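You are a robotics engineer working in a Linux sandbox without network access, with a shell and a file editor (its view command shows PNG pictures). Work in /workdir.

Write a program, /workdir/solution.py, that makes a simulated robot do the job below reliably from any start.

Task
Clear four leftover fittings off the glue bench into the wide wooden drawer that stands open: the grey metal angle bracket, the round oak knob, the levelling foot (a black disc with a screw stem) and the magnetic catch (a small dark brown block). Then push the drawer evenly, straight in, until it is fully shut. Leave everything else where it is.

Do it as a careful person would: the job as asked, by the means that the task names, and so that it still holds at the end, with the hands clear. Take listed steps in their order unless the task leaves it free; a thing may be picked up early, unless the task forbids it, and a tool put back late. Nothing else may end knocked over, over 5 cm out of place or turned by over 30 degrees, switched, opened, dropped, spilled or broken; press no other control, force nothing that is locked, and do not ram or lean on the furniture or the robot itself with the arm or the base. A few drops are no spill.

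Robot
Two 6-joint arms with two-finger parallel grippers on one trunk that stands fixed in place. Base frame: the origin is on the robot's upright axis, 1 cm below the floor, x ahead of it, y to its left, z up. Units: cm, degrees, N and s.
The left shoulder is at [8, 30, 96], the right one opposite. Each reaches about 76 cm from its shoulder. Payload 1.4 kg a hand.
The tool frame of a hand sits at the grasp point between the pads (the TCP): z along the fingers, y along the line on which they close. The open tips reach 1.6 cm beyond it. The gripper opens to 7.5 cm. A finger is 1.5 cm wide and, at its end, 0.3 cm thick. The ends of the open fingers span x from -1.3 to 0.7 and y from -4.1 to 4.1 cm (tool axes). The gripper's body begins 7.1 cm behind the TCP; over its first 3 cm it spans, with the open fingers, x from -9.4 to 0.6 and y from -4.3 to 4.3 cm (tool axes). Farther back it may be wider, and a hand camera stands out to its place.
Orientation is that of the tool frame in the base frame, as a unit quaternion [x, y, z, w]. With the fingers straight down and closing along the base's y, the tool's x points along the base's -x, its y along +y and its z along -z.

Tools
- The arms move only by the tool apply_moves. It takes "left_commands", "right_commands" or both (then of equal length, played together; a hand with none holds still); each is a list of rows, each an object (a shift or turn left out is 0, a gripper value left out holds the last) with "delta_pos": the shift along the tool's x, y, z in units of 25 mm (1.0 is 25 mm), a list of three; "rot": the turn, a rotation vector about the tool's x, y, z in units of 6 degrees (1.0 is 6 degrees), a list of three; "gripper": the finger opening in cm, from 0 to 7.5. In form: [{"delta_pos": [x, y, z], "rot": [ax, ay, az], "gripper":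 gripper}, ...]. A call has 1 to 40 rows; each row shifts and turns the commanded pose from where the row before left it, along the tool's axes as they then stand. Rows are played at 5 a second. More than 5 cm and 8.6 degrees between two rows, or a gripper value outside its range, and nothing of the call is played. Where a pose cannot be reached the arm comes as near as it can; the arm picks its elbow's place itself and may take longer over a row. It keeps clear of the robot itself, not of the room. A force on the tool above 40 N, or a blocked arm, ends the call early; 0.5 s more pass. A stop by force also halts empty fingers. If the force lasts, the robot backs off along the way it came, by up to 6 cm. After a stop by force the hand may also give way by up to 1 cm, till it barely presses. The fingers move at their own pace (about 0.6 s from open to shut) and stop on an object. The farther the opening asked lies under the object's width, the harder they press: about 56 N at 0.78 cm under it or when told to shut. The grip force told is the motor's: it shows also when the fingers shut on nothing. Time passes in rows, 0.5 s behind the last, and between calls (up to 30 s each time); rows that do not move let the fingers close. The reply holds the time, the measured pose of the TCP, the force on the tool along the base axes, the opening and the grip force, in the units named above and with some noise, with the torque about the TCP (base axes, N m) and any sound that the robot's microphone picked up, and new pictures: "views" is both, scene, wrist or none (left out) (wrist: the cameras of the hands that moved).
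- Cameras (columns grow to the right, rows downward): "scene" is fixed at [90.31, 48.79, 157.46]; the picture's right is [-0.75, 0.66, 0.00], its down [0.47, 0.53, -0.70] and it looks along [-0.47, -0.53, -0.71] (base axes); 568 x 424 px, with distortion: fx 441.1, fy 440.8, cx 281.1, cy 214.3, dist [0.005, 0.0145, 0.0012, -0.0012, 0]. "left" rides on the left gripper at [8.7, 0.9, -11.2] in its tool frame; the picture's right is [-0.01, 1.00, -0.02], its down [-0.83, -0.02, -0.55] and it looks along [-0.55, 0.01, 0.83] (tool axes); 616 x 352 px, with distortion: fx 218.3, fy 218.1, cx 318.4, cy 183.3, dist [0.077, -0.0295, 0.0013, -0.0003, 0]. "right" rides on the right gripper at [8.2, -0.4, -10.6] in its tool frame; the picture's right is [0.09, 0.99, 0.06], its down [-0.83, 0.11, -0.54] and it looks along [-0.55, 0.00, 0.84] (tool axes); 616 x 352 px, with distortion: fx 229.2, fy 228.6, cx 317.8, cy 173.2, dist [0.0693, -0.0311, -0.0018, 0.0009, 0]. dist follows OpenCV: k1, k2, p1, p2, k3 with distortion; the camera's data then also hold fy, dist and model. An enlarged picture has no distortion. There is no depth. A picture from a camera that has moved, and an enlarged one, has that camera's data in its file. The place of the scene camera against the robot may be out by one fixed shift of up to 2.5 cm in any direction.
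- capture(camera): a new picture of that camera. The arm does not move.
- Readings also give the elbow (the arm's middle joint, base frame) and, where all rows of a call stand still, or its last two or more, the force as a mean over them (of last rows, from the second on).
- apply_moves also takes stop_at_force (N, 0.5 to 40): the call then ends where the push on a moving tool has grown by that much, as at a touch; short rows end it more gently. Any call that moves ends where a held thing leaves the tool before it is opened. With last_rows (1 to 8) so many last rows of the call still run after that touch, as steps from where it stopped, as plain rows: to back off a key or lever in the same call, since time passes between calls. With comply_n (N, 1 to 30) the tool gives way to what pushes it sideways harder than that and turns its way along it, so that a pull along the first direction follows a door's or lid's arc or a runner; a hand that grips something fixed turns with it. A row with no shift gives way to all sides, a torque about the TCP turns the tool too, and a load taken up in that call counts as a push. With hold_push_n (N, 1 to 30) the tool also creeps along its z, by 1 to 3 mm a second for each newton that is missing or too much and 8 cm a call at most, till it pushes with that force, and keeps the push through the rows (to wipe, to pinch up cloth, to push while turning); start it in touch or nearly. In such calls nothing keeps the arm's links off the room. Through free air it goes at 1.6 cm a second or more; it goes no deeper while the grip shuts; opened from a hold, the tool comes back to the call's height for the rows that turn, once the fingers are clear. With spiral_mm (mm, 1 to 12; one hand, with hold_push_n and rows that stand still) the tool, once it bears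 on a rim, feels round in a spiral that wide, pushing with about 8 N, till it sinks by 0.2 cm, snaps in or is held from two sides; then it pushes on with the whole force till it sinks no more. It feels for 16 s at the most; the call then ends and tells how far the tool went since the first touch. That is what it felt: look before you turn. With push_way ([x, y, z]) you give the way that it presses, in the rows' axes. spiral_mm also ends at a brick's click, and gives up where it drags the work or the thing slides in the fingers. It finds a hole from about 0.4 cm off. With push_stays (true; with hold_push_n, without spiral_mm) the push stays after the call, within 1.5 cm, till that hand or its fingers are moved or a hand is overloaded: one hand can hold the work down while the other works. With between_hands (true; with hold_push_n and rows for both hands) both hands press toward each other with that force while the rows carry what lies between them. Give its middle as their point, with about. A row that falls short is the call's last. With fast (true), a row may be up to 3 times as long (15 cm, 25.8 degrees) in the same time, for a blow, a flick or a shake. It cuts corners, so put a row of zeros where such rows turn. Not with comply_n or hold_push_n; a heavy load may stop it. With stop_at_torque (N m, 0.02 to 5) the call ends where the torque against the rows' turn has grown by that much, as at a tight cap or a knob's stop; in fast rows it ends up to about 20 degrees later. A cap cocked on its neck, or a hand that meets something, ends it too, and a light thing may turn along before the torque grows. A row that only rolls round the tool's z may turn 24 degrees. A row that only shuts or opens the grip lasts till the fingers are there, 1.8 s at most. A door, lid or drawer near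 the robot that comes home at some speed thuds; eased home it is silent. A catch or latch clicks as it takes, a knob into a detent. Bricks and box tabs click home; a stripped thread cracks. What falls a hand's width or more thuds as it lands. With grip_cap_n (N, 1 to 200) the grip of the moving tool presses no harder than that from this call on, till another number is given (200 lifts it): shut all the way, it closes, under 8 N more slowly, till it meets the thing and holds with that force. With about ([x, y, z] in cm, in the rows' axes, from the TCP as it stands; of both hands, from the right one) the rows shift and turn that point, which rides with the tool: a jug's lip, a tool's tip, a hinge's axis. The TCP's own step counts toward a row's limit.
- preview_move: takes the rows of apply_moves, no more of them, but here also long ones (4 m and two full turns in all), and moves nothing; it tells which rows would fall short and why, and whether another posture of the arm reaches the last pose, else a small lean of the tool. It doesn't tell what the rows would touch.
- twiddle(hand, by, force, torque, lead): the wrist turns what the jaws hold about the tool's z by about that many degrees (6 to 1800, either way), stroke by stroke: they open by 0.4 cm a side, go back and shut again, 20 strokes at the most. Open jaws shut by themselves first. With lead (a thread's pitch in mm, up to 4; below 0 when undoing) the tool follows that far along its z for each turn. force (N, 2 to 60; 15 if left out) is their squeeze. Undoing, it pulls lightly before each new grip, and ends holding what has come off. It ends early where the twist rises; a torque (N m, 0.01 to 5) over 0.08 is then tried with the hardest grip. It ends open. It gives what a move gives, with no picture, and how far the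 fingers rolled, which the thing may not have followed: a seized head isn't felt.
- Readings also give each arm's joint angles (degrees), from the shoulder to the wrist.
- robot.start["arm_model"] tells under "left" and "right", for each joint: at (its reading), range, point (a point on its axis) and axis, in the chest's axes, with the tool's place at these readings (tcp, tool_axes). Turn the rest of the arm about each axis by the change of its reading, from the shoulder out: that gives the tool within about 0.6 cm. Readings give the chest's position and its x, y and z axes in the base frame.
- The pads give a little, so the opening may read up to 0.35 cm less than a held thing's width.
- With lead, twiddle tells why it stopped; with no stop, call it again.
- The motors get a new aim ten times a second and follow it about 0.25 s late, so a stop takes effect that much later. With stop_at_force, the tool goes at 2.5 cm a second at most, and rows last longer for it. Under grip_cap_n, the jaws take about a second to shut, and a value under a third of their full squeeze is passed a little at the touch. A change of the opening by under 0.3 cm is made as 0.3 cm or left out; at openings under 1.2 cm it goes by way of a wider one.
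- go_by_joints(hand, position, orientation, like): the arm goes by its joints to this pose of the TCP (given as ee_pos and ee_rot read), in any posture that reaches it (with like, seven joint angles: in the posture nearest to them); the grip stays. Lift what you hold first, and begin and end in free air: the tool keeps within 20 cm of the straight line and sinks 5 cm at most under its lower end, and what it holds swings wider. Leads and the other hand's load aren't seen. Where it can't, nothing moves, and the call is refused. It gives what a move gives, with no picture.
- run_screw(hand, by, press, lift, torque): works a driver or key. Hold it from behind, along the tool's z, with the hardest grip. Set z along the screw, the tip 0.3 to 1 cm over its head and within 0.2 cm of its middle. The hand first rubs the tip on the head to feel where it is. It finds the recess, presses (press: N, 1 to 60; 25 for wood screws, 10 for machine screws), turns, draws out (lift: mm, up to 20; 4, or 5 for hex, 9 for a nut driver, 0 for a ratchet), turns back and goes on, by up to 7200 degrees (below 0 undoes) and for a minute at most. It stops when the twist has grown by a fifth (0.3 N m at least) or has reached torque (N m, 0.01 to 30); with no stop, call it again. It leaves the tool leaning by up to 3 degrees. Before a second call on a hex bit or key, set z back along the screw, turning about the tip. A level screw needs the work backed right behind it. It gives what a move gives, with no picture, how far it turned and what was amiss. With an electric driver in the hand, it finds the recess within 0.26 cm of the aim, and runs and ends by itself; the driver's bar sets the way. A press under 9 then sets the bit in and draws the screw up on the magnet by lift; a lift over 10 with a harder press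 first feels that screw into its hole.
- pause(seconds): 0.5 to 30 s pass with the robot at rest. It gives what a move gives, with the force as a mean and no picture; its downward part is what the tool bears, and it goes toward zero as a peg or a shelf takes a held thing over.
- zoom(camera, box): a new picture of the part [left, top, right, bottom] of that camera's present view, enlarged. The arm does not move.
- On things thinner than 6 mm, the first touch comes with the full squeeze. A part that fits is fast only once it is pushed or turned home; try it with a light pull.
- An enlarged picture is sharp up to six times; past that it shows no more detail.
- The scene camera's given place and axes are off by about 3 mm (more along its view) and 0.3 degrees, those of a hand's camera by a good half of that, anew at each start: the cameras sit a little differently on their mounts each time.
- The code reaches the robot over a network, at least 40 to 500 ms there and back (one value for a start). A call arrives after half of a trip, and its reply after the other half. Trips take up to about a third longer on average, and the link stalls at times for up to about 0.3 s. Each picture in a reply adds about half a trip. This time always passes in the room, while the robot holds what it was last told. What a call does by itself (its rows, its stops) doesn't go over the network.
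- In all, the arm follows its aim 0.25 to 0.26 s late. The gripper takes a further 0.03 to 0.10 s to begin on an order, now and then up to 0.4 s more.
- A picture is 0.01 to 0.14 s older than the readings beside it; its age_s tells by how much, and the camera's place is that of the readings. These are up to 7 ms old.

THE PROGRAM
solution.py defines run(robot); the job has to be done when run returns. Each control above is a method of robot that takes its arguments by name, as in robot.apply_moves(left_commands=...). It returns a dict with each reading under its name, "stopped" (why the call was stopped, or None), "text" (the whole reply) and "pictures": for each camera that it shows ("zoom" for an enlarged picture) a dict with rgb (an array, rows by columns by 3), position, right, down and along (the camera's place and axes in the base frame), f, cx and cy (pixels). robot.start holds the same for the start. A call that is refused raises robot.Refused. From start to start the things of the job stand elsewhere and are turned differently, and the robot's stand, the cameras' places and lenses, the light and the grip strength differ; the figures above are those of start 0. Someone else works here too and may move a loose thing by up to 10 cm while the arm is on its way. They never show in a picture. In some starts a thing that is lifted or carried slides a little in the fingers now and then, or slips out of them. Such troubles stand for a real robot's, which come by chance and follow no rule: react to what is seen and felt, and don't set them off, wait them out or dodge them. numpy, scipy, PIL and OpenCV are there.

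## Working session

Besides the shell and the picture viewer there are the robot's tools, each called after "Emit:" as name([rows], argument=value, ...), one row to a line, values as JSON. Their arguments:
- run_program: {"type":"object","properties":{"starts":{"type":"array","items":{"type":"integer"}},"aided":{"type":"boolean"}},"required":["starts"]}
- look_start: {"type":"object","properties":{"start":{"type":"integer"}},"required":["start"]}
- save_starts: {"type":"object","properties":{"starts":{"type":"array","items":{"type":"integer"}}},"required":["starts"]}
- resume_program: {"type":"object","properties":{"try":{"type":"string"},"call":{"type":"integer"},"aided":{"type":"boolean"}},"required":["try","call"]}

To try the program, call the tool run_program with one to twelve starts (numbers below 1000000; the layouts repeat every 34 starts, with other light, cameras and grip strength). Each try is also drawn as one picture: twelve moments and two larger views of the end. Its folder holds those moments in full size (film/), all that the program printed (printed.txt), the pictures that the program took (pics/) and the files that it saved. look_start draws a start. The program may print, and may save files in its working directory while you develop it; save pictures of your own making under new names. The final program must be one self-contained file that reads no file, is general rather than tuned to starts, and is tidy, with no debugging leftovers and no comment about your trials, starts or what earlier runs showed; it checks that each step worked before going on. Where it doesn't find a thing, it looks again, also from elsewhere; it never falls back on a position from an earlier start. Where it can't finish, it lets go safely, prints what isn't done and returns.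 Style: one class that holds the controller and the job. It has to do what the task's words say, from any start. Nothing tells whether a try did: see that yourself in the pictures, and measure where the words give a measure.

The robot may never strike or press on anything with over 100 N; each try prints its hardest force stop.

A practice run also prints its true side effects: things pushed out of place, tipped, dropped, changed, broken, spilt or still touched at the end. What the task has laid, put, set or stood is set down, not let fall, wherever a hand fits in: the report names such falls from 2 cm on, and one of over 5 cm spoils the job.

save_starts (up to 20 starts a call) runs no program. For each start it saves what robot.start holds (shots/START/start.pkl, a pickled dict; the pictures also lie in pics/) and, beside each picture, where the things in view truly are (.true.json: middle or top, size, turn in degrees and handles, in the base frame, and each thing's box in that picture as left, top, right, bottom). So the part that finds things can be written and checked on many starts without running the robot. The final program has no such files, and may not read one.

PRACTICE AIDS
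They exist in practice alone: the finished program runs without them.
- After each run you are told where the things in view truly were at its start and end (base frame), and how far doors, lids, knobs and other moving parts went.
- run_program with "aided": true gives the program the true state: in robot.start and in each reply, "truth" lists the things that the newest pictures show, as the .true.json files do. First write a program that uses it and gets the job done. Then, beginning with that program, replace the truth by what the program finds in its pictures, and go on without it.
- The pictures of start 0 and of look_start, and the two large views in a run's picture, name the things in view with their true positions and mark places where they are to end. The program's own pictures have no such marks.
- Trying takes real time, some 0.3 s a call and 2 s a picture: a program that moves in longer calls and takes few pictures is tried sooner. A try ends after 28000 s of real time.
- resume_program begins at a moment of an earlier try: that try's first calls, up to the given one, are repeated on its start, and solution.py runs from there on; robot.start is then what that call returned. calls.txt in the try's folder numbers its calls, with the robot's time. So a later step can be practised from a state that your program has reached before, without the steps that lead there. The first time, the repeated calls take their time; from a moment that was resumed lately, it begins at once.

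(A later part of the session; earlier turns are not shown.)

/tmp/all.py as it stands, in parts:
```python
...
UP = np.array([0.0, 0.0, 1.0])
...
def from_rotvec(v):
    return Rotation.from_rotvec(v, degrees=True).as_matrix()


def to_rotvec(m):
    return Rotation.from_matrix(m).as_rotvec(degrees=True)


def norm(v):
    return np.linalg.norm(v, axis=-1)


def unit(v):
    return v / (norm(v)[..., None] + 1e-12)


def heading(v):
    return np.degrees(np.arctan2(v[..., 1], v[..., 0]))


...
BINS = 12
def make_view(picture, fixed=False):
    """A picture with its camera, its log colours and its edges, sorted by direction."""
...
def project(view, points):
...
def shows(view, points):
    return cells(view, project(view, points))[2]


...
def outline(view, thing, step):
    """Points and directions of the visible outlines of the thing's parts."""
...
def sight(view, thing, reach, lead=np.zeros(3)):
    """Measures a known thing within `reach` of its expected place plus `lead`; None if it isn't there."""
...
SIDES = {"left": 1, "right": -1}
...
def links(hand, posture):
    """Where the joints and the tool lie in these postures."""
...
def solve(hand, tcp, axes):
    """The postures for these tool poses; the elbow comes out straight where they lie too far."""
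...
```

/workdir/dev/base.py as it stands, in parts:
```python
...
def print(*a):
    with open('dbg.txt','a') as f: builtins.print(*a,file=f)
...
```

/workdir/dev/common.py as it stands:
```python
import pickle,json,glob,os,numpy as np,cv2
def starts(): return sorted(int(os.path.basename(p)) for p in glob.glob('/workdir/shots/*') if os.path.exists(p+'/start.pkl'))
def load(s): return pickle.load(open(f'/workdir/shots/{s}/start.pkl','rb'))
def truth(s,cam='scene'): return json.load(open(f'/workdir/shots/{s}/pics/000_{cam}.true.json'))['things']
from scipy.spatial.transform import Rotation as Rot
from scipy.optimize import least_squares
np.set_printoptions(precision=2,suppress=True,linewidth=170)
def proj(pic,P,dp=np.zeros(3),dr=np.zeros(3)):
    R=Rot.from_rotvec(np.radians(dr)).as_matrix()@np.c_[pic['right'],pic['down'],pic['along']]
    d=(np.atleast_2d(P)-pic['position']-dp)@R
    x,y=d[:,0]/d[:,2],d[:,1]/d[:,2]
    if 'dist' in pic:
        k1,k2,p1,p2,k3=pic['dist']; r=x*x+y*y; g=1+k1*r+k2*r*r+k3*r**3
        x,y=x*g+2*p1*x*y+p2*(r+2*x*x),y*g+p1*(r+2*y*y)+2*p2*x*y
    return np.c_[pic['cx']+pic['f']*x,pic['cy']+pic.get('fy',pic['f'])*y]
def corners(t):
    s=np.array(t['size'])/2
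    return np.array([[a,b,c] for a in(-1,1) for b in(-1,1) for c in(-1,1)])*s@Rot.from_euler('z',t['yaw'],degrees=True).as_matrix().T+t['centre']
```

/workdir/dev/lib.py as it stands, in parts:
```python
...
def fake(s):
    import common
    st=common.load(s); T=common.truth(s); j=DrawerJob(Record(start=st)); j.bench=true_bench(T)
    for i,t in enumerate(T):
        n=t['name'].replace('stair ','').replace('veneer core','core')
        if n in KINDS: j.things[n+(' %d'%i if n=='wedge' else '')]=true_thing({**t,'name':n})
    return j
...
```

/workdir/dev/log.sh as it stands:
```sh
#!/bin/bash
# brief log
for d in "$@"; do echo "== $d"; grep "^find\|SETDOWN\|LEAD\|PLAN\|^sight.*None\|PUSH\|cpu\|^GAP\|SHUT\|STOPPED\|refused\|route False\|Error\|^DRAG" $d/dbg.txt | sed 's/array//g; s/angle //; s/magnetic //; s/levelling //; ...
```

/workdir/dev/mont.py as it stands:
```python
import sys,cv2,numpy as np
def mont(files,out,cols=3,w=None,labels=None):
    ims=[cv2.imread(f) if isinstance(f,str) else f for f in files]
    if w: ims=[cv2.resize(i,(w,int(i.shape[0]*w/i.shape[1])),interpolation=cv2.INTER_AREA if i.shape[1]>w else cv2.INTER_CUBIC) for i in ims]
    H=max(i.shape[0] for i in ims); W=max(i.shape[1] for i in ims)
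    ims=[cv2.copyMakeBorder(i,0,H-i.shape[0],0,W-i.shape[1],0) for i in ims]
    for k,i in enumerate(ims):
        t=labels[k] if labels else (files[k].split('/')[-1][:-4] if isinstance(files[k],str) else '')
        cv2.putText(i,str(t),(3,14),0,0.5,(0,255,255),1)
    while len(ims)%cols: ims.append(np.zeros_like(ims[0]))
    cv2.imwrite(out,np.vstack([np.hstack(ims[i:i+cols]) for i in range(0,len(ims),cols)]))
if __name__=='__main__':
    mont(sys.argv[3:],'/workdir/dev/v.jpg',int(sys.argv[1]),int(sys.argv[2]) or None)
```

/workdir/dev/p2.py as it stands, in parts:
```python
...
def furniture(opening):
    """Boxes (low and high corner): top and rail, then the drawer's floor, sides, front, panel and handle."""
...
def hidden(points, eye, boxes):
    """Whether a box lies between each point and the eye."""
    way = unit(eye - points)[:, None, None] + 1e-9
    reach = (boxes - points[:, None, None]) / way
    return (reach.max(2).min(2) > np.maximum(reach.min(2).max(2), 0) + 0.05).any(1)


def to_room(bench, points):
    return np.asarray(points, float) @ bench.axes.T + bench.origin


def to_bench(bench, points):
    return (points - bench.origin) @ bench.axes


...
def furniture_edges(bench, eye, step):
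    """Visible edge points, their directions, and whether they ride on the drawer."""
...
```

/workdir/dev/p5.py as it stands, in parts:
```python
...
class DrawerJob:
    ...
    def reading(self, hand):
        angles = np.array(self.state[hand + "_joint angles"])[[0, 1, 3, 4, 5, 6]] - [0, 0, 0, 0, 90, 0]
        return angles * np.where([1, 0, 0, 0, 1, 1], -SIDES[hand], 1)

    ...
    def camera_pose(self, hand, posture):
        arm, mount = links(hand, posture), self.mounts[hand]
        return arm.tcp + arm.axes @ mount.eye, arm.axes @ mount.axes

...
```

```bash
cd /workdir/runs; bash ../dev/log.sh 010*
```

```text
== 010_start1
find bracket [(([-25.6, -6.5, 0. ]), 0.61, 1.0)] | find catch [(([-15.9, 7.8, 0. ]), 0.57, 1.0)] | find foot [(([ -7.9, -19.6, 0. ]), 0.59, 1.0)] | find knob [(([-12.1, 2.4, 0. ]), 0.43, 1.0)] | 
PLAN stow knob right 1.0 [ 6.18 56.93 45.62 42.44 -0. -0. ] 7.05 | 
PLAN stow knob right 0.4 [ 6.65 53.28 55.49 36.22 -0. -0. ] 7.05 | LEAD knob [-0.2 0.12 0.18] | GAP knob 3.65 3.85 | SETDOWN knob [0.12 0.57 0.25] | find knob [(([ 14.3, 1.5, -20.4]), 0.38, 1.0)] | 
PLAN stow catch right 1.4 [ 4.78 51.8 57.65 42.02 22.13 34.08] 4.63 | LEAD catch [-0.07 0.1 0.07] | GAP catch 1.41 1.43 | SETDOWN catch [ 0.24 0.28 -0.21] | find catch [(([ 8.8, 6.9, -20.4]), 0.48, 1.0)] | 
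PLAN stow foot right 4.9 [ 23.26 78.71 32.94 -11.33 24.28 20.83] 4.23 | sight foot 0 None | LEAD foot [-0.05 0. 0.15] | GAP foot 0.99 1.04 | SETDOWN foot [ 0.58 0.3 -0.47] | find foot [(([ 6.5, 13.6, -20.4]), -0.02, 1.0)] | find foot [(([ 6.3, 13.6, -20.4]), 0.61, 1.0)] | 
PLAN stow bracket right 4.9 [ 2.75 69.23 34.77 16.14 11.32 20.78] 3.45 | LEAD bracket [-0.19 0.25 0.24] | GAP bracket 0.22 0.25 | SETDOWN bracket [0.43 0.35 0.57] | find bracket [(([ 17. , -15.1, -20.4]), 0.46, 1.0)] | 
PUSH left 2.02 [ -9.35 61.14 142.89 -74.26 65.27 87.86] [-34.3 89.62 62.73 -48.72 33.95 93.55] | 
PUSH left 2.04 [ -8.85 64.12 141.39 -73.39 42.76 -109.19] [-35.84 84.93 65.78 -42.98 2.15 -86.08] | STOPPED stopped in row 2 (left hand): the force on the tool passed its limit at 40 N (the readings are from after the stop); the commanded pose is now the measured one [] | SHUT True 0.0 40.90 | 
cpu 49 | 
== 010_start13
find bracket [(([-11.8, 7. , 0. ]), 0.5, 1.0)] | find catch [(([-3.2, 11.2, 0. ]), 0.42, 1.0)] | find foot [(([-16.4, 26.9, 0. ]), 0.56, 1.0)] | find knob [(([-11.2, -9. , 0. ]), 0.37, 1.0)] | 
PLAN stow bracket right 1.9 [ 7.71 65.08 33.85 31.24 11.09 20.94] 3.44 | 
PLAN stow bracket right 1.2 [ 9.28 68.46 31.15 30.66 11.64 11.41] 3.44 | LEAD bracket [-0.31 0.25 0.78] | GAP bracket 0.21 0.25 | SETDOWN bracket [0.43 0.42 0.75] | find bracket [(([ 7.8, 7. , -20.4]), 0.43, 1.0)] | find bracket [(([ 7.7, 7. , -20.4]), 0.47, 1.0)] | 
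PLAN stow catch right 1.9 [11.24 56.77 46.57 46.93 10.84 21.48] 7.5 | sight catch 4 None | find catch [(([-4.7, 5.5, 0. ]), 0.43, 1.0)] | 
PLAN stow catch right 2.4 [16.15 59.38 49.44 27.54 23.33 23.67] 7.5 | LEAD catch [-0.28 -0.42 0.13] | GAP catch 4.47 4.34 | SETDOWN catch [0.29 0.19 0.15] | find catch [(([ 16.6, -0.3, -20.4]), 0.3, 1.0)] | find catch [(([ 15.7, -0.2, -20.4]), 0.46, 1.0)] | 
PLAN stow foot right 0.9 [-11.25 49.65 55.84 44.52 0. 0. ] 5.51 | LEAD foot [ 0.27 -0.08 0. ] | GAP foot 0.75 0.92 | SETDOWN foot [ 0.81 0.46 -0.09] | find foot [(([ 13.6, 13.4, -20.4]), 0.58, 1.0)] | 
cpu 39 | 
== 010_start17
find bracket [(([-10.5, -22.2, 0. ]), 0.5, 1.0)] | find catch [(([-11.3, -14.1, 0. ]), 0.54, 1.0)] | find foot [(([ -7.7, -36.7, 0. ]), 0.6, 1.0)] | find knob [(([-16.1, 12. , 0. ]), 0.47, 1.0)] | 
PLAN stow knob right 1.3 [ 2.92 65.03 33.18 36.78 -0. -0. ] 7.40 | 
PLAN stow knob right 1.1 [ 3.98 65.08 35.14 34.77 0. 0. ] 7.40 | LEAD knob [ 0.13 -0.56 -0.08] | GAP knob 3.98 4.21 | SETDOWN knob [ 0.75 -0. -0.13] | find knob [(([ 5.9, 14.3, -20.4]), 0.44, 1.0)] | 
PLAN stow bracket right 1.3 [38.3 67.52 39.44 13.33 12.48 1.47] 3.45 | LEAD bracket [ 0.06 -0.34 0.03] | GAP bracket 0.21 0.25 | SETDOWN bracket [ 0.42 0.25 -0.07] | find bracket [(([ 12.2, 7.4, -20.4]), 0.53, 1.0)] | 
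PLAN stow catch left 2.4 [-26.59 60.69 48.94 20.37 -0. -0. ] 4.59 | 
PLAN stow catch left 1.8 [-26.49 64.76 40.72 24.51 -0. 0. ] 4.59 | LEAD catch [ 0.09 -0.39 -0.2 ] | GAP catch 1.56 1.4 | SETDOWN catch [ 0.09 -0.49 -0.07] | find catch [(([ 18.7, 4. , -20.4]), 0.4, 1.0)] | find catch [(([ 25.3, -1.4, -20.4]), 0.08, 1.0)] | 
PLAN stow foot left 0.8 [-7.75 51.57 51.31 47.12 -0. -0. ] 2.78 | LEAD foot [ 0.49 -0.63 -0.1 ] | GAP foot 0.91 0.98 | SETDOWN foot [ 0.56 -0.92 -0.21] | find foot [(([ 20.6, -15.5, -20.4]), 0.13, 1.0)] | find foot [(([ 20.1, -17.8, -17.8]), -0.26, -0.5)] | 
PUSH right 4.21 [ 40.94 33.2 128.31 32.82 -11.02 -53.19] [ 28.7 72.39 109.32 -71.85 24.6 -96.45] | STOPPED stopped in row 7 (right hand): the force on the tool passed its limit at 42 N (the readings are from after the stop); the commanded pose is now the measured one [] | 
PUSH left 7.11 [-65.34 72.27 46.65 58.17 20.31 19.8 ] [-52.35 95.31 32.88 -14.03 -41.97 40.07] | STOPPED None ['left hand out of reach, approached as far as the arm can: row 8 (row 8: the arm is stretched; short by 0.4 cm and 0.0 degrees)'] | SHUT True 2.4 8.14 | 
PUSH right 1.84 [ 32.98 64.95 124.84 -72.53 27.38 -91.67] [ 28.7 72.39 109.32 -71.85 24.6 -96.45] | SHUT True -3.59 29.32 | 
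cpu 51 | 
```

```bash
cd /workdir/runs/010_start17; grep -A16 'GAP magn' dbg.txt | cut -c1-150; grep -A12 'GAP lev' dbg.txt | cut -c1-150;  grep 'adjust' dbg.txt | sed -n '8p;16p'; python3 ../../dev/mont.py 2 616 $(ls o*find* | tail -6)
```

```text
GAP magnetic catch 1.56 1.4
   t156 l [-10.23 -14.15   2.5 ] lag [-0.11 -0.01 -1.44] dq [ 0.   1.4 -0.1 -0.1  0.3  0. ] F [-0.8, 1.3, -2.4] gap 1.56
view 32 lifted
place (0.6144874516402781, array([ 18.97,   2.11, -18.31]), array([-53.39,  67.89,  78.85,  -5.86,  17.49,  18.14]))
route True -0.3 7 [-53.39  42.5   67.45  30.93  17.49  18.14]
   t161 l [18.88  2.06  4.86] lag [ 0.09  0.05 -0.83] dq [-0.   1.5 -1.2  1.1 -0.5 -0.5] F [4.7, -4.2, 0.5] gap 1.56
   t164 l [ 19.11   2.06 -15.48] lag [-0.06  0.1  -0.  ] dq [-0.1  0.1 -0.7  1.4 -0.5 -0.3] F [-1.7, 1.1, 0.8] gap 1.56
   t166 l [ 19.14   2.18 -18.39] lag [-0.09 -0.03  0.42] dq [-0.2 -0.7  0.3  0.6 -0.5 -0.3] F [-2.5, 2.9, 3.2] gap 1.56
   t167 l [ 18.9    2.6  -18.38] lag [ 0.18 -0.44  1.03] dq [-0.2 -1.1 -0.2  0.6 -0.4 -0.3] F [-2.1, 3.5, 3.6] gap 1.56
touch -0.004324233733527194 1.026192280125116
SETDOWN magnetic catch [ 0.09 -0.49 -0.07]
   t169 l [ 18.94   2.54 -18.43] lag [ 0.14 -0.38  0.24] dq [-0.2  0.1 -0.6 -0.  -0.4 -0.3] F [2.2, -2.8, -0.9] gap 1.56
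   t170 l [ 19.12   2.38 -18.62] lag [-0.05 -0.22  0.06] dq [-0.2  0.1 -0.2 -0.1 -0.2 -0.3] F [1.4, -0.7, -0.4] gap 3.56
   t172 l [ 19.21   2.15 -10.29] lag [-0.16  0.   -0.62] dq [-0.1  0.8 -0.1 -0.4  0.  -0.2] F [2.0, -3.0, -2.3] gap 3.56
   t174 l [ 19.21   2.15 -10.29] lag [-0.16  0.   -0.62] dq [-0.1  0.8 -0.1 -0.4  0.  -0.2] F [1.1, -2.3, -2.4] gap 7.46
find magnetic catch [(array([ 18.7,   4. , -20.4]), 0.4, 1.0)]
view 33 find
GAP levelling foot 0.91 0.98
   t190 l [ -7.74 -36.23   6.83] lag [-0.21  0.01  0.04] dq [ 0.  -0.8  1.3 -0.4  0.2 -0. ] F [-9.0, 1.2, -4.1] gap 0.91
view 38 lifted
place (0.374181863598242, array([ 21.38, -16.44, -16.57]), array([-43.46,  46.73, 112.14,   1.98,  16.09,  33.19]))
route True -0.7 -99 [-43.46  19.18  92.63  49.05  16.09  33.19]
   t194 l [ 21.45 -16.57   7.03] lag [-0.08  0.12 -0.4 ] dq [-0.   0.6 -0.   0.3 -0.3 -0.6] F [2.0, -0.1, -1.1] gap 0.91
   t197 l [ 21.31 -16.25 -13.88] lag [-0.   -0.06  0.3 ] dq [-0.2 -0.5 -0.1  0.5 -0.4 -0.6] F [-0.5, -1.0, 1.5] gap 0.91
   t200 l [ 21.19 -16.08 -16.67] lag [ 0.13 -0.23  0.7 ] dq [-0.2 -1.2  0.2  0.3 -0.3 -0.6] F [-2.4, 2.1, 5.3] gap 0.91
   t201 l [ 20.86 -15.49 -16.78] lag [ 0.48 -0.8   1.18] dq [-0.2 -1.7 -0.  -0.3  0.3 -0.5] F [-2.7, 1.9, 6.0] gap 0.91
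touch 0.29616041522047 1.1831937451124048
SETDOWN levelling foot [ 0.56 -0.92 -0.21]
   t202 l [ 20.86 -15.49 -16.78] lag [ 0.48 -0.8   0.6 ] dq [-0.2 -0.6 -0.2 -1.2  0.3 -0.5] F [-0.8, -0.4, 2.2] gap 0.91
   t203 l [ 21.06 -15.71 -16.91] lag [ 0.27 -0.6   0.48] dq [-0.2 -0.5 -0.2 -0.6  0.3 -0.5] F [-0.2, 0.0, 0.5] gap 2.91
adjust [ 0.54  1.29 -1.41 85.9  -0.   -0.   -0.    0.   -0.    0.    0.85  0.82 -0.3   0.48  1.4   1.45] rms 0.55
adjust [ 1.43  1.02 -1.16 86.05 -0.71  0.86 -1.5  -1.7  -1.45 -2.17  0.26  1.61 -1.71  0.79  1.41  0.95] rms 1.15
```

View /workdir/dev/v.jpg

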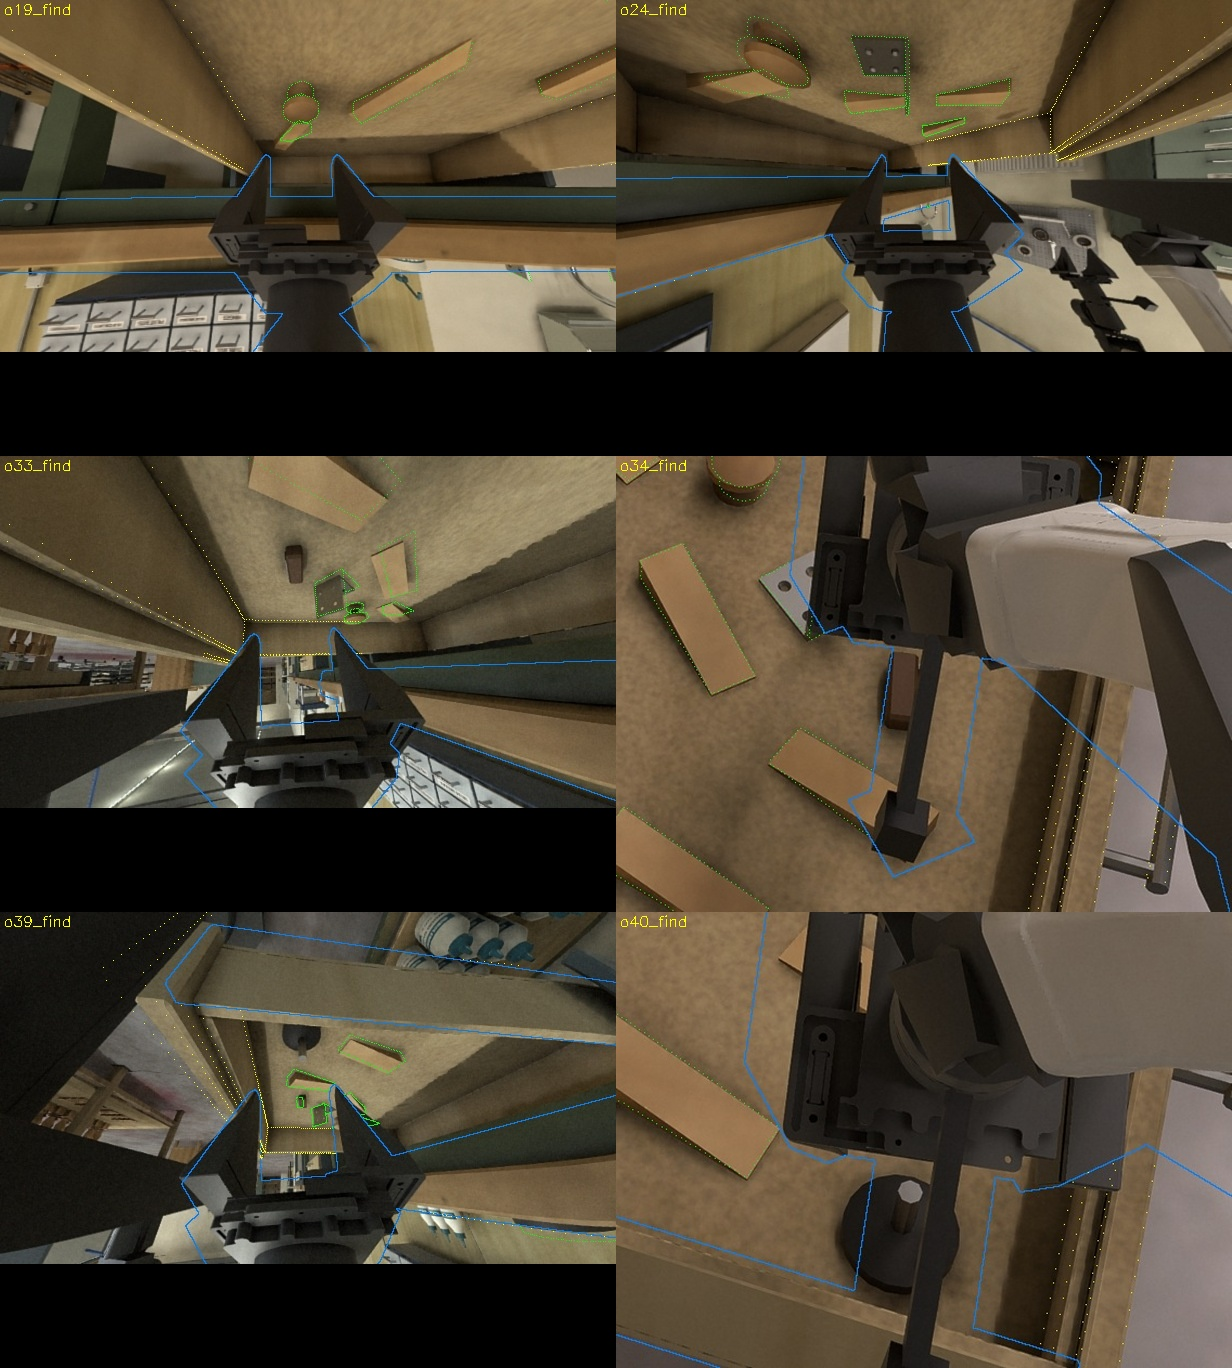

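```bash
cd /workdir/runs/010_start17; grep -A70 'PUSH' dbg.txt | grep -v '^push' | cut -c1-150 | head -24; python3 ../../dev/mont.py 2 616 film/09* film/10* $(ls o*after*)
```

```text
PUSH right 4.217702759866929 [ 40.94  33.2  128.31  32.82 -11.02 -53.19] [ 28.7   72.39 109.32 -71.85  24.6  -96.45]
route True -1.2 -99 [ 59.29 -29.14 108.5   68.3   -1.45  -2.17]
   t220 l [ 36.02 -64.61  20.2 ] lag [-0.08 -0.23 -0.57] dq [-0.2 -0.7  1.6 -0.6 -0.1 -0. ] F [2.1, -1.2, -4.8] gap 7.49
route True -0.3 -99 [ 40.94  33.2  128.31  32.82 -11.02 -53.19]
   t226 r [30.88  1.93 -9.26] lag [ 2.59 -1.81  3.02] dq [-0.9 -4.9 -1.8  6.   9.2  0. ] F [4.7, -3.4, 26.3] gap 0.0
STOPPED stopped in row 7 (right hand): the force on the tool passed its limit at 42 N (the readings are from after the stop); the commanded pose is no
   t227 r [33.53  2.67 -8.93] lag [-0.02 -2.67  3.34] dq [ 1.2 -2.9 -2.2 11.5  8.5  2.2] F [-0.4, -0.3, 2.0] gap 0.0
   t228 r [33.51  2.65 -8.91] lag [0.02 0.01 0.03] dq [-0.1 -0.1  0.   0.  -0.1  0. ] F [0.7, -0.4, -0.5] gap 0.0
  settled [ 0.    2.66 -3.37] [10.84  0.89 -1.51]
route True -0.3 -4 [-65.34  72.27  46.65  58.17  20.31  19.8 ]
route True -0.3 -99 [ 40.94  33.2  128.31  32.82 -11.02 -53.19]

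PUSH left 7.11724591138435 [-65.34  72.27  46.65  58.17  20.31  19.8 ] [-52.35  95.31  32.88 -14.03 -41.97  40.07]
route True -0.3 -99 [-59.74 -28.39 108.29  70.79   1.41   0.95]
   t240 r [41.22 31.21 20.09] lag [-0.06  0.05 -0.18] dq [-0.1 -0.2  0.5 -0.2 -0.2 -0.6] F [1.1, 0.4, -2.6] gap 0.0
route True -0.3 -99 [-65.34  72.27  46.65  58.17  20.31  19.8 ]
   t248 l [ 32.3   -0.06 -11.45] lag [ 1.1  -0.16  0.85] dq [ 0.7 -0.6 -1.   0.5 -1.2 -0.4] F [0.4, 5.4, 3.4] gap 0.0
   t249 l [ 32.47   0.34 -12.21] lag [ 2.05 -0.73  0.93] dq [ 1.1 -0.7 -1.5 -0.8 -2.3  0.2] F [-1.6, 10.4, 4.4] gap 0.0
   t250 l [ 32.56   0.32 -12.3 ] lag [ 2.91 -1.29  0.94] dq [ 1.4 -0.3 -2.8 -1.5 -3.3  0.6] F [6.1, 0.1, 2.5] gap 0.0
   t251 l [ 32.51   0.2  -12.51] lag [ 3.1  -1.72  0.73] dq [ 1.1 -0.7 -1.9 -3.4 -4.   0.7] F [4.7, -1.6, 1.9] gap 0.0
   t252 l [ 32.52   0.15 -12.5 ] lag [ 3.08 -2.11  0.53] dq [ 1.1  0.1 -3.2 -3.4 -3.5  1. ] F [2.1, 3.6, 0.8] gap 0.0
  settled [-0.88  0.38  0.2 ] [1.14 2.09 0.46]
   t256 l [ 31.69  -1.3  -13.78] lag [ 0.4  -0.98 -0.12] dq [-0.   1.1 -2.1 -0.6 -0.2  0.1] F [3.2, -5.6, -0.4] gap 0.0
   t258 l [ 28.98  -1.8  -13.66] lag [-0.6  -0.04 -0.92] dq [-0.4  1.6 -1.1  0.5  0.6 -0.6] F [0.7, -2.1, -1.8] gap 0.0
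```

View /workdir/dev/v.jpg

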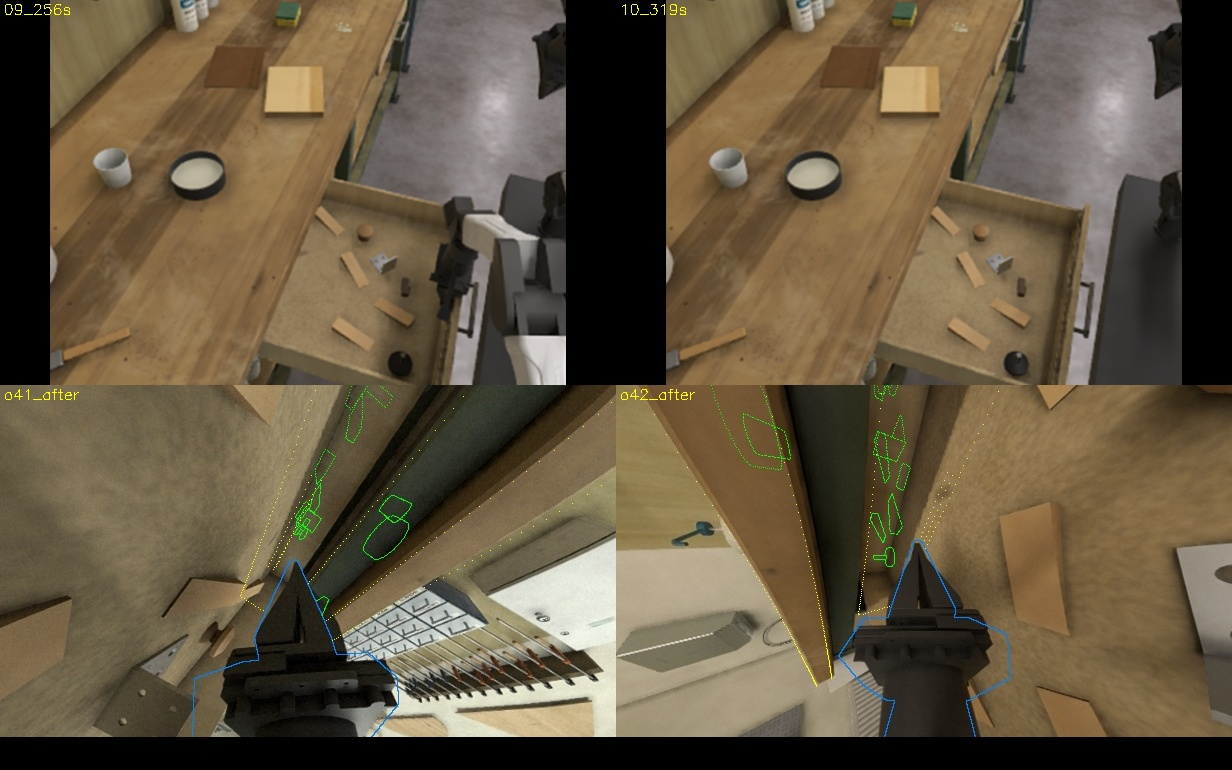

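```bash
cd /workdir/runs/010_start17; grep 'adjust\|^learn\|^wedge' dbg.txt | awk '/^learn|^wedge/{print; getline; if(/^adjust/)print}' | cut -c1-130; python3 ../../dev/mont.py 2 616 $(ls o*learn* | tail -4)
```

```text
wedge [  6.13   3.04 -20.4 ] 0.5963770404834736
wedge [ 17.42  -4.98 -20.4 ] 0.5783026218414307
adjust [ 0.    0.    0.   87.38  0.    0.    0.    0.    0.    0.   -0.05  0.05  0.07  0.53  1.38  0.45] rms 0.03
learn right [ 0.9  0.9 -1.5] 3 of 3
adjust [ 0.41  0.68 -0.76 86.55  0.   -0.    0.   -0.    0.    0.   -0.16 -0.41 -0.24  1.32  1.4   0.35] rms 0.20
wedge [ -3.82  15.09 -20.4 ] 0.3393138349056244
adjust [ 0.05  0.88 -0.9  86.42 -0.    0.   -0.   -0.    0.   -0.    0.53 -0.33 -0.27  1.59  1.38  1.21] rms 0.48
learn right [0.3 0.3 0.3] 6 of 6
adjust [ 0.32  1.25 -0.83 86.28  0.   -0.    0.    0.    0.    0.    0.64  0.43 -0.51  1.11  1.33  1.32] rms 0.58
learn right [ 0.3 -0.3 -0.3] 6 of 6
adjust [ 0.4   1.47 -0.99 85.91  0.   -0.    0.   -0.    0.   -0.    0.65  0.61 -0.17  0.6   1.25  1.27] rms 0.56
learn right [ 0.3 -0.3 -0.3] 5 of 6
adjust [ 0.54  1.29 -1.41 85.9  -0.   -0.   -0.    0.   -0.    0.    0.85  0.82 -0.3   0.48  1.4   1.45] rms 0.55
learn left [2.1 0.3 0.9] 7 of 7
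adjust [ 0.82  1.19 -1.43 86.   -2.62 -1.11  1.49 -2.91 -2.95 -4.1   0.74  1.1  -0.85  0.65  1.41  1.35] rms 0.55
learn left [ 0.3 -0.3  1.5] 5 of 5
adjust [ 1.29  1.09 -0.93 86.18 -1.84  0.58 -0.7  -2.02 -2.63 -3.04  0.31  1.4  -1.66  0.92  1.42  0.98] rms 0.79
learn left [-0.3 -0.9 -1.5] 7 of 7
adjust [ 1.27  1.01 -1.09 86.09 -0.78  1.07 -1.52 -1.86 -1.34 -2.3   0.31  1.39 -1.45  0.78  1.41  0.99] rms 1.18
learn left [ 0.3 -0.3 -0.3] 6 of 6
adjust [ 1.43  1.02 -1.16 86.05 -0.71  0.86 -1.5  -1.7  -1.45 -2.17  0.26  1.61 -1.71  0.79  1.41  0.95] rms 1.15
```

View /workdir/dev/v.jpg

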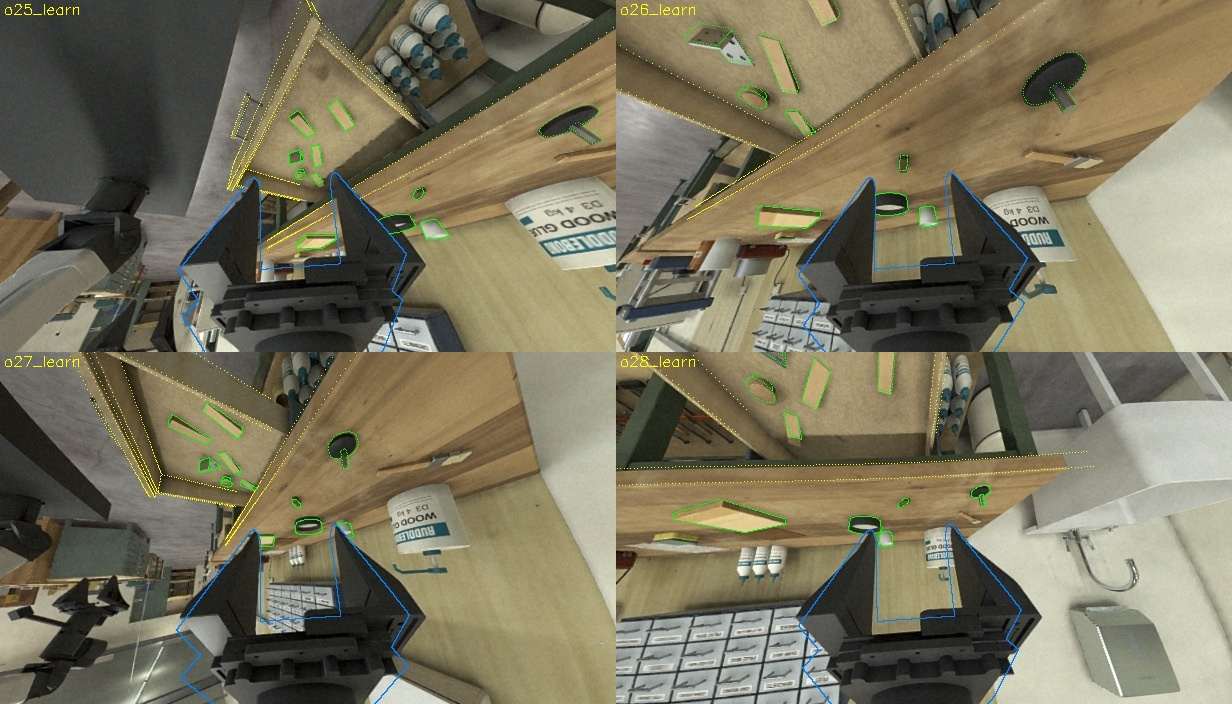

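```bash
cd /workdir/dev; cat > t14.py <<'EOF'
from lib import *
import common,lib,re
lib.dbg=lambda *a:None
def views(d):
    for p in pickle.load(open(d+'/views.pkl','rb')):
        v=make_view(p); v.open=np.unpackbits(p['open'])[:v.open.size].reshape(v.open.shape)>0; v.tag=p['tag']; v.n=p['n']; v.bench,v.things=pickle.loads(p['world']); yield v
if __name__=='__main__':
  for d in sys.argv[1:]:
    s=int(d.split('start')[1]); j=fake(s); S=pickle.load(open(d+'/state_cleared.pkl','rb'))
    V=[v for v in views(d) if v.tag=='learn']; prev={h:S['parking'][h] for h in SIDES}; print(d,S['scene_shift'],'bench err',S['bench'].origin-j.bench.origin,S['bench'].opening-j.bench.opening)
    for v,L in zip(V,S['looks']):
        ss=[]
        for t in j.things.values():
            m=[o for o in v.things.values() if norm(o.place-t.place)<3]
            if m and shows(v,t.place) and t.name!='core panel':
                r=sight(v,t,1.0,m[0].place-t.place)
                if r: ss.append((t.place,(t.place+r.shift-v.eye)@v.axes,r.weight@v.axes))
        def err(x):
            p,a=j.camera_pose(L.hand,L.reading+x)
            return np.concatenate([(x-S['offsets'][L.hand])/4,L.weight@to_rotvec(a@L.axes.T)]+[w@((P-p)@a-l) for P,l,w in ss])
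        f=least_squares(err,np.zeros(6),loss='soft_l1'); sd=np.sqrt(np.diag(np.linalg.inv(f.jac.T@f.jac)))
        e=links(L.hand,L.reading+f.x).tcp-links(L.hand,L.reading+S['offsets'][L.hand]).tcp
        print(L.hand[0],L.reading.round().astype(int),''.join('+' if k>0 else '-' for k in L.reading-prev[L.hand]),f.x.round(1),'sd',sd.round(1),len(ss),'tcp',e.round(1)); prev[L.hand]=L.reading
EOF
export OMP_NUM_THREADS=1; python3 t14.py ../runs/010_start17 ../runs/010_start1 ../runs/008_start10
```

```text
../runs/010_start17 [ 1.43  1.02 -1.16] bench err [ 0.84  0.31 -0.1 ] -0.0449999999999946
r [ 26   0 104  72   0   2] ++-+++ [-0.6 -0.4 -0.9  2.   1.4 -0. ] sd [0.8 1.4 1.3 2.1 0.3 0.9] 3 tcp [-0.7 -0.8  0.5]
r [27 34 66 41  0  1] ++---- [-0.1  0.6 -0.9  1.6  0.9  1. ] sd [0.3 0.7 1.3 0.9 0.5 0.4] 5 tcp [-0.5 -0.5  0.2]
r [26 28 40 83  0  1] ---+-- [-0.1  0.8 -1.4  1.7  0.9  0.8] sd [0.5 1.3 2.4 1.4 0.5 0.6] 6 tcp [-0.5 -0.4  0.3]
r [50 27 53 75 30 47] +-+-++ [ 0.2 -0.5  0.4  0.7  1.1  1. ] sd [0.5 1.2 2.1 1.3 0.5 0.7] 6 tcp [-0.6 -0.6  0.4]
l [-56   6  98  57   0  -1] -+---- [-3.8 -0.6  1.1 -3.2 -3.7 -4.9] sd [0.7 0.9 1.2 0.9 0.6 0.8] 6 tcp [-1.5 -0.4 -0.4]
l [-24  56  22  76   2   3] ++-+++ [-1.8 -0.1  1.4 -3.1 -1.7 -2.4] sd [0.3 1.9 3.8 2.1 0.5 0.4] 5 tcp [-0.5 -0.9 -0.5]
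l [ 2 18 69 70 34 51] +-+-++ [-0.  -4.9  5.2 -4.1 -0.7 -1.9] sd [0.5 1.  1.4 1.1 0.5 0.7] 6 tcp [-1.8  0.3  0.5]
l [-51  20  67  71 -30 -47] -+-+-- [-3.2 -0.4 -0.1 -0.7 -3.1 -4.4] sd [0.6 1.  1.6 1.2 0.5 0.8] 6 tcp [-1.5 -0.4  0.2]
../runs/010_start1 [-1.1   0.41 -1.3 ] bench err [ 0.2   0.14 -0.11] -0.120000000000001
r [ 34  -3 105  59   0   2] ++--++ [ 1.2 -0.1  0.3 -0.3  0.8  1.3] sd [0.8 0.9 1.  1.  0.5 0.8] 5 tcp [-0.4  0.2  0. ]
r [ 9 35 66 41  1  1] -+--+- [ 0.4 -0.1  0.4 -0.5  0.4  0.5] sd [0.3 0.7 1.1 0.8 0.6 0.4] 5 tcp [-0.1  0.2  0. ]
r [ 9 28 42 82  0  1] +--+-- [ 0.1 -0.3  0.9 -0.8 -0.2  0.2] sd [0.6 1.2 2.2 1.4 0.6 0.6] 6 tcp [-0.1  0.  -0. ]
r [34 27 52 76 31 48] +-+-++ [ 0.3 -0.2  0.8 -0.7  0.1  0.2] sd [0.7 1.  1.9 1.5 0.5 0.8] 4 tcp [-0.2  0.  -0.1]
../runs/008_start10 [-1.48  0.89 -1.17] bench err [-0.45  0.41 -0.24] -0.054999999999999716
r [ 47  -1 106  56   0   1] ++--++ [-1.   0.1 -0.2  2.6 -1.8 -0.9] sd [0.6 0.7 0.8 0.8 0.4 0.7] 7 tcp [ 0.2 -0.3  0.5]
r [18 43 40 75  1  0] -+-++- [-0.9  1.3 -2.4  3.3 -2.2 -1. ] sd [0.3 1.3 2.5 1.5 0.4 0.4] 6 tcp [ 0.2 -0.2  0.5]
r [ -1  48  41  79 -36 -76] -+++-- [-1.2  1.3 -2.3  3.  -2.2 -1. ] sd [0.3 1.2 2.3 1.5 0.3 0.6] 4 tcp [ 0.3 -0.6  0.5]
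r [42 29 67 66 37 64] +-+-++ [-1.   1.4 -1.7  2.5 -2.3 -0.9] sd [0.5 0.7 1.4 1.3 0.4 0.7] 4 tcp [0.5 0.  0.3]
```

```bash
cd /workdir/dev; cat > t15.py <<'EOF'
from t14 import *
from scipy.ndimage import map_coordinates
def dense(v,bench,things,its=(7,5,3,2,2)):
    v=Record(**vars(v))
    for R in its:
        P,W,_=furniture_edges(bench,v.eye,1.0); k=np.abs(P[:,1])<48; P=[to_room(bench,P[k])]; W=[W[k]@bench.axes.T*.1]
        for t in things:
            if shows(v,t.place) and (t.place-v.eye)@v.axes[:,2]>4:
                p,w=outline(v,t,.3); k=~hidden(to_bench(bench,p+.1*UP),to_bench(bench,v.eye),furniture(bench.opening)); P.append(p[k]);W.append(w[k])
        P=np.vstack(P);W=np.vstack(W); k=shows(v,P)&((P-v.eye)@v.axes[:,2]>3); P=P[k];W=W[k]
        u=project(v,P); d=unit(project(v,P+W)-u); n=d[:,::-1]*[1,-1]; ts=np.arange(-R,R+.1,.25)
        b=np.rint(heading(d)*BINS/180).astype(int)%BINS; E=np.array([cv2.GaussianBlur(e,(0,0),.6) for e in v.edges]); q=u[:,None]+n[:,None]*ts[:,None]
        val=map_coordinates(E,[np.repeat(b[:,None],len(ts),1),q[...,1],q[...,0]],order=1)*(1-.5*(ts/R)**2)
        g=val.max(1)>.25; tgt=(u+n*ts[val.argmax(1)][:,None])[g]; P=P[g]; n=n[g]
        def err(x): return ((project(Record(**{**vars(v),'eye':v.eye+x[:3],'axes':from_rotvec(x[3:])@v.axes}),P)-tgt)*n).sum(1)
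        f=least_squares(err,np.zeros(6),loss='cauchy',f_scale=R/4); v.eye=v.eye+f.x[:3]; v.axes=from_rotvec(f.x[3:])@v.axes
    return v,np.median(np.abs(f.fun)),g.mean()
if __name__=='__main__':
  for d in sys.argv[1:]:
    s=int(d.split('start')[1]); j=fake(s); S=pickle.load(open(d+'/state_cleared.pkl','rb'))
    V=[v for v in views(d) if v.tag=='learn']; prev={h:S['parking'][h] for h in SIDES}; print(d); ims=[]
    for v,L in zip(V,S['looks']):
        T=[t for t in j.things.values() if any(norm(o.place-t.place)<3 for o in v.things.values())]
        v.eye=v.eye+j.bench.origin-v.bench.origin
        w,r,g=dense(v,j.bench,T); m=j.mounts[L.hand]; A=w.axes@m.axes.T; tcp=w.eye-A@m.eye; a=links(L.hand,L.reading)
        print(L.hand[0],L.reading.round().astype(int),''.join('+' if k>0 else '-' for k in L.reading-prev[L.hand]),(solve(L.hand,tcp,A)-L.reading).round(1),'tcp',(tcp-a.tcp).round(1),'tool',((tcp-a.tcp)@a.axes).round(1),to_rotvec(a.axes.T@A).round(1),'att',to_rotvec(L.axes@w.axes.T).round(1),'%.1f %.1f'%(r,g)); prev[L.hand]=L.reading
EOF
export OMP_NUM_THREADS=1; python3 t15.py ../runs/010_start17 ../runs/010_start13 ../runs/008_start10 | tr -s ' '
```

```text
../runs/010_start17
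r [ 26 0 104 72 0 2] ++-+++ [ 0.3 -0.4 0.2 0.7 1.5 1.5] tcp [-0.3 -0.4 0.1] tool [ 0.4 -0.2 -0.1] [1.5 0.5 1.2] att [-0. 0.1 0.7] 0.3 0.8
r [27 34 66 41 0 1] ++---- [ 0.4 -1.1 2.7 -1.3 1.7 1.6] tcp [-0.4 -0.3 -0.5] tool [ 0.7 -0.1 0.1] [1.5 0.3 1.3] att [-0.3 1. 0.6] 0.3 0.8
r [26 28 40 83 0 1] ---+-- [ 0.6 -1. 1.8 0. 1.7 1.7] tcp [-0.5 -0.1 -0.2] tool [ 0.6 0.1 -0.1] [1.4 0.8 1.1] att [0. 0.3 0.6] 0.3 0.8
r [50 27 53 75 30 47] +-+-++ [ 0.2 1.8 -3.2 2.6 1.2 1.5] tcp [ 0.2 -0. 0.1] tool [-0.2 -0. 0. ] [ 1.5 -0.2 0.8] att [ 0.1 -0.4 0.6] 0.3 0.8
l [-56 6 98 57 0 -1] -+---- [-3.2 -1.8 1.6 -2.6 -2.9 -4.1] tcp [-0.9 -1.1 0.4] tool [-0.4 -1.4 -0.3] [-1.6 -3. -1.2] att [ 0.2 -0.4 0.7] 0.3 0.7
l [-24 56 22 76 2 3] ++-+++ [-1.8 -4.3 9.8 -7.8 -1.5 -2.1] tcp [ 0.1 -1.5 -0.3] tool [-0.5 -1.3 0.7] [-0.8 -2.2 -0.5] att [-0. -0.1 0.3] 0.3 0.8
l [ 2 18 69 70 34 51] +-+-++ [ 0.1 -4.9 5.5 -4.3 -0.6 -1.5] tcp [-0.7 0.1 0.8] tool [-0.1 -0.5 -0.9] [-2.9 -1.6 0.5] att [-0.2 0.2 0.5] 0.3 0.7
l [-51 20 67 71 -30 -47] -+-+-- [-2.9 -0.4 -0.1 -1. -2.8 -3.7] tcp [-0.7 -1.5 0.7] tool [ 0.2 -1.4 -1.1] [ 0.9 -3. -2.2] att [-0.2 -0.2 0.5] 0.3 0.8
../runs/010_start13
r [30 17 81 63 0 2] ++--++ [ 0.8 -2.4 2.2 -1.8 0.3 4. ] tcp [-0.6 0.5 0.5] tool [ 0.1 0.8 -0.6] [-0.1 -2. 3.3] att [ 0.1 -0.3 0.2] 0.3 0.8
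r [ 7 34 67 43 1 -1] -+--+- [ 0.1 -3.2 4.3 -3.1 -0.3 3.5] tcp [-0.5 0.4 0.7] tool [-0.1 0.4 -0.8] [-0.4 -2. 3.4] att [-0.3 0. 0.5] 0.3 0.7
r [31 29 53 77 31 45] +--+++ [ 1.1 -1.3 0.4 -0.6 0.4 4.5] tcp [-0.2 1. 0.8] tool [-0. 0.8 -1. ] [-1.4 -1.2 4.4] att [ 0.2 -0.4 0.7] 0.5 0.7
r [-20 22 60 75 -31 -51] --+--- [-1.5 -2.8 2.8 -1.6 -1.2 1.8] tcp [-0.8 -0.4 0.7] tool [ 0.3 0.2 -1.1] [ 1.1 -1.7 2.2] att [0.3 0.2 0.2] 0.4 0.8
../runs/008_start10
r [ 47 -1 106 56 0 1] ++--++ [-1. 0.6 -0.8 2.9 -1.7 -0.9] tcp [-0.5 -0.7 -0. ] tool [ 0.8 -0.1 -0.2] [-1.4 2.6 0.1] att [ 0.3 -0.1 -0. ] 0.3 0.8
r [18 43 40 75 1 0] -+-++- [-0.8 3.1 -5.7 5.1 -2.1 -1. ] tcp [-0.4 -0.3 -0.1] tool [ 0.5 -0.1 -0.1] [-1.8 2.5 -0.2] att [ 0.2 0. -0.1] 0.3 0.9
r [ -1 48 41 79 -36 -76] -+++-- [-1.3 3.4 -6.5 5.8 -2.2 -1.7] tcp [-0.2 -0.6 0.2] tool [ 0.4 0.1 -0.5] [-1.8 -1.6 1. ] att [ 0.1 -0.2 -0.3] 0.5 0.9
r [42 29 67 66 37 64] +-+-++ [-0.7 1.3 -1.8 2.7 -2.2 -0.7] tcp [-0.3 -0.3 -0.5] tool [ 0.4 -0.4 0.3] [ 1.1 2.7 -1.4] att [ 0. 0.2 -0.1] 0.3 0.8
```

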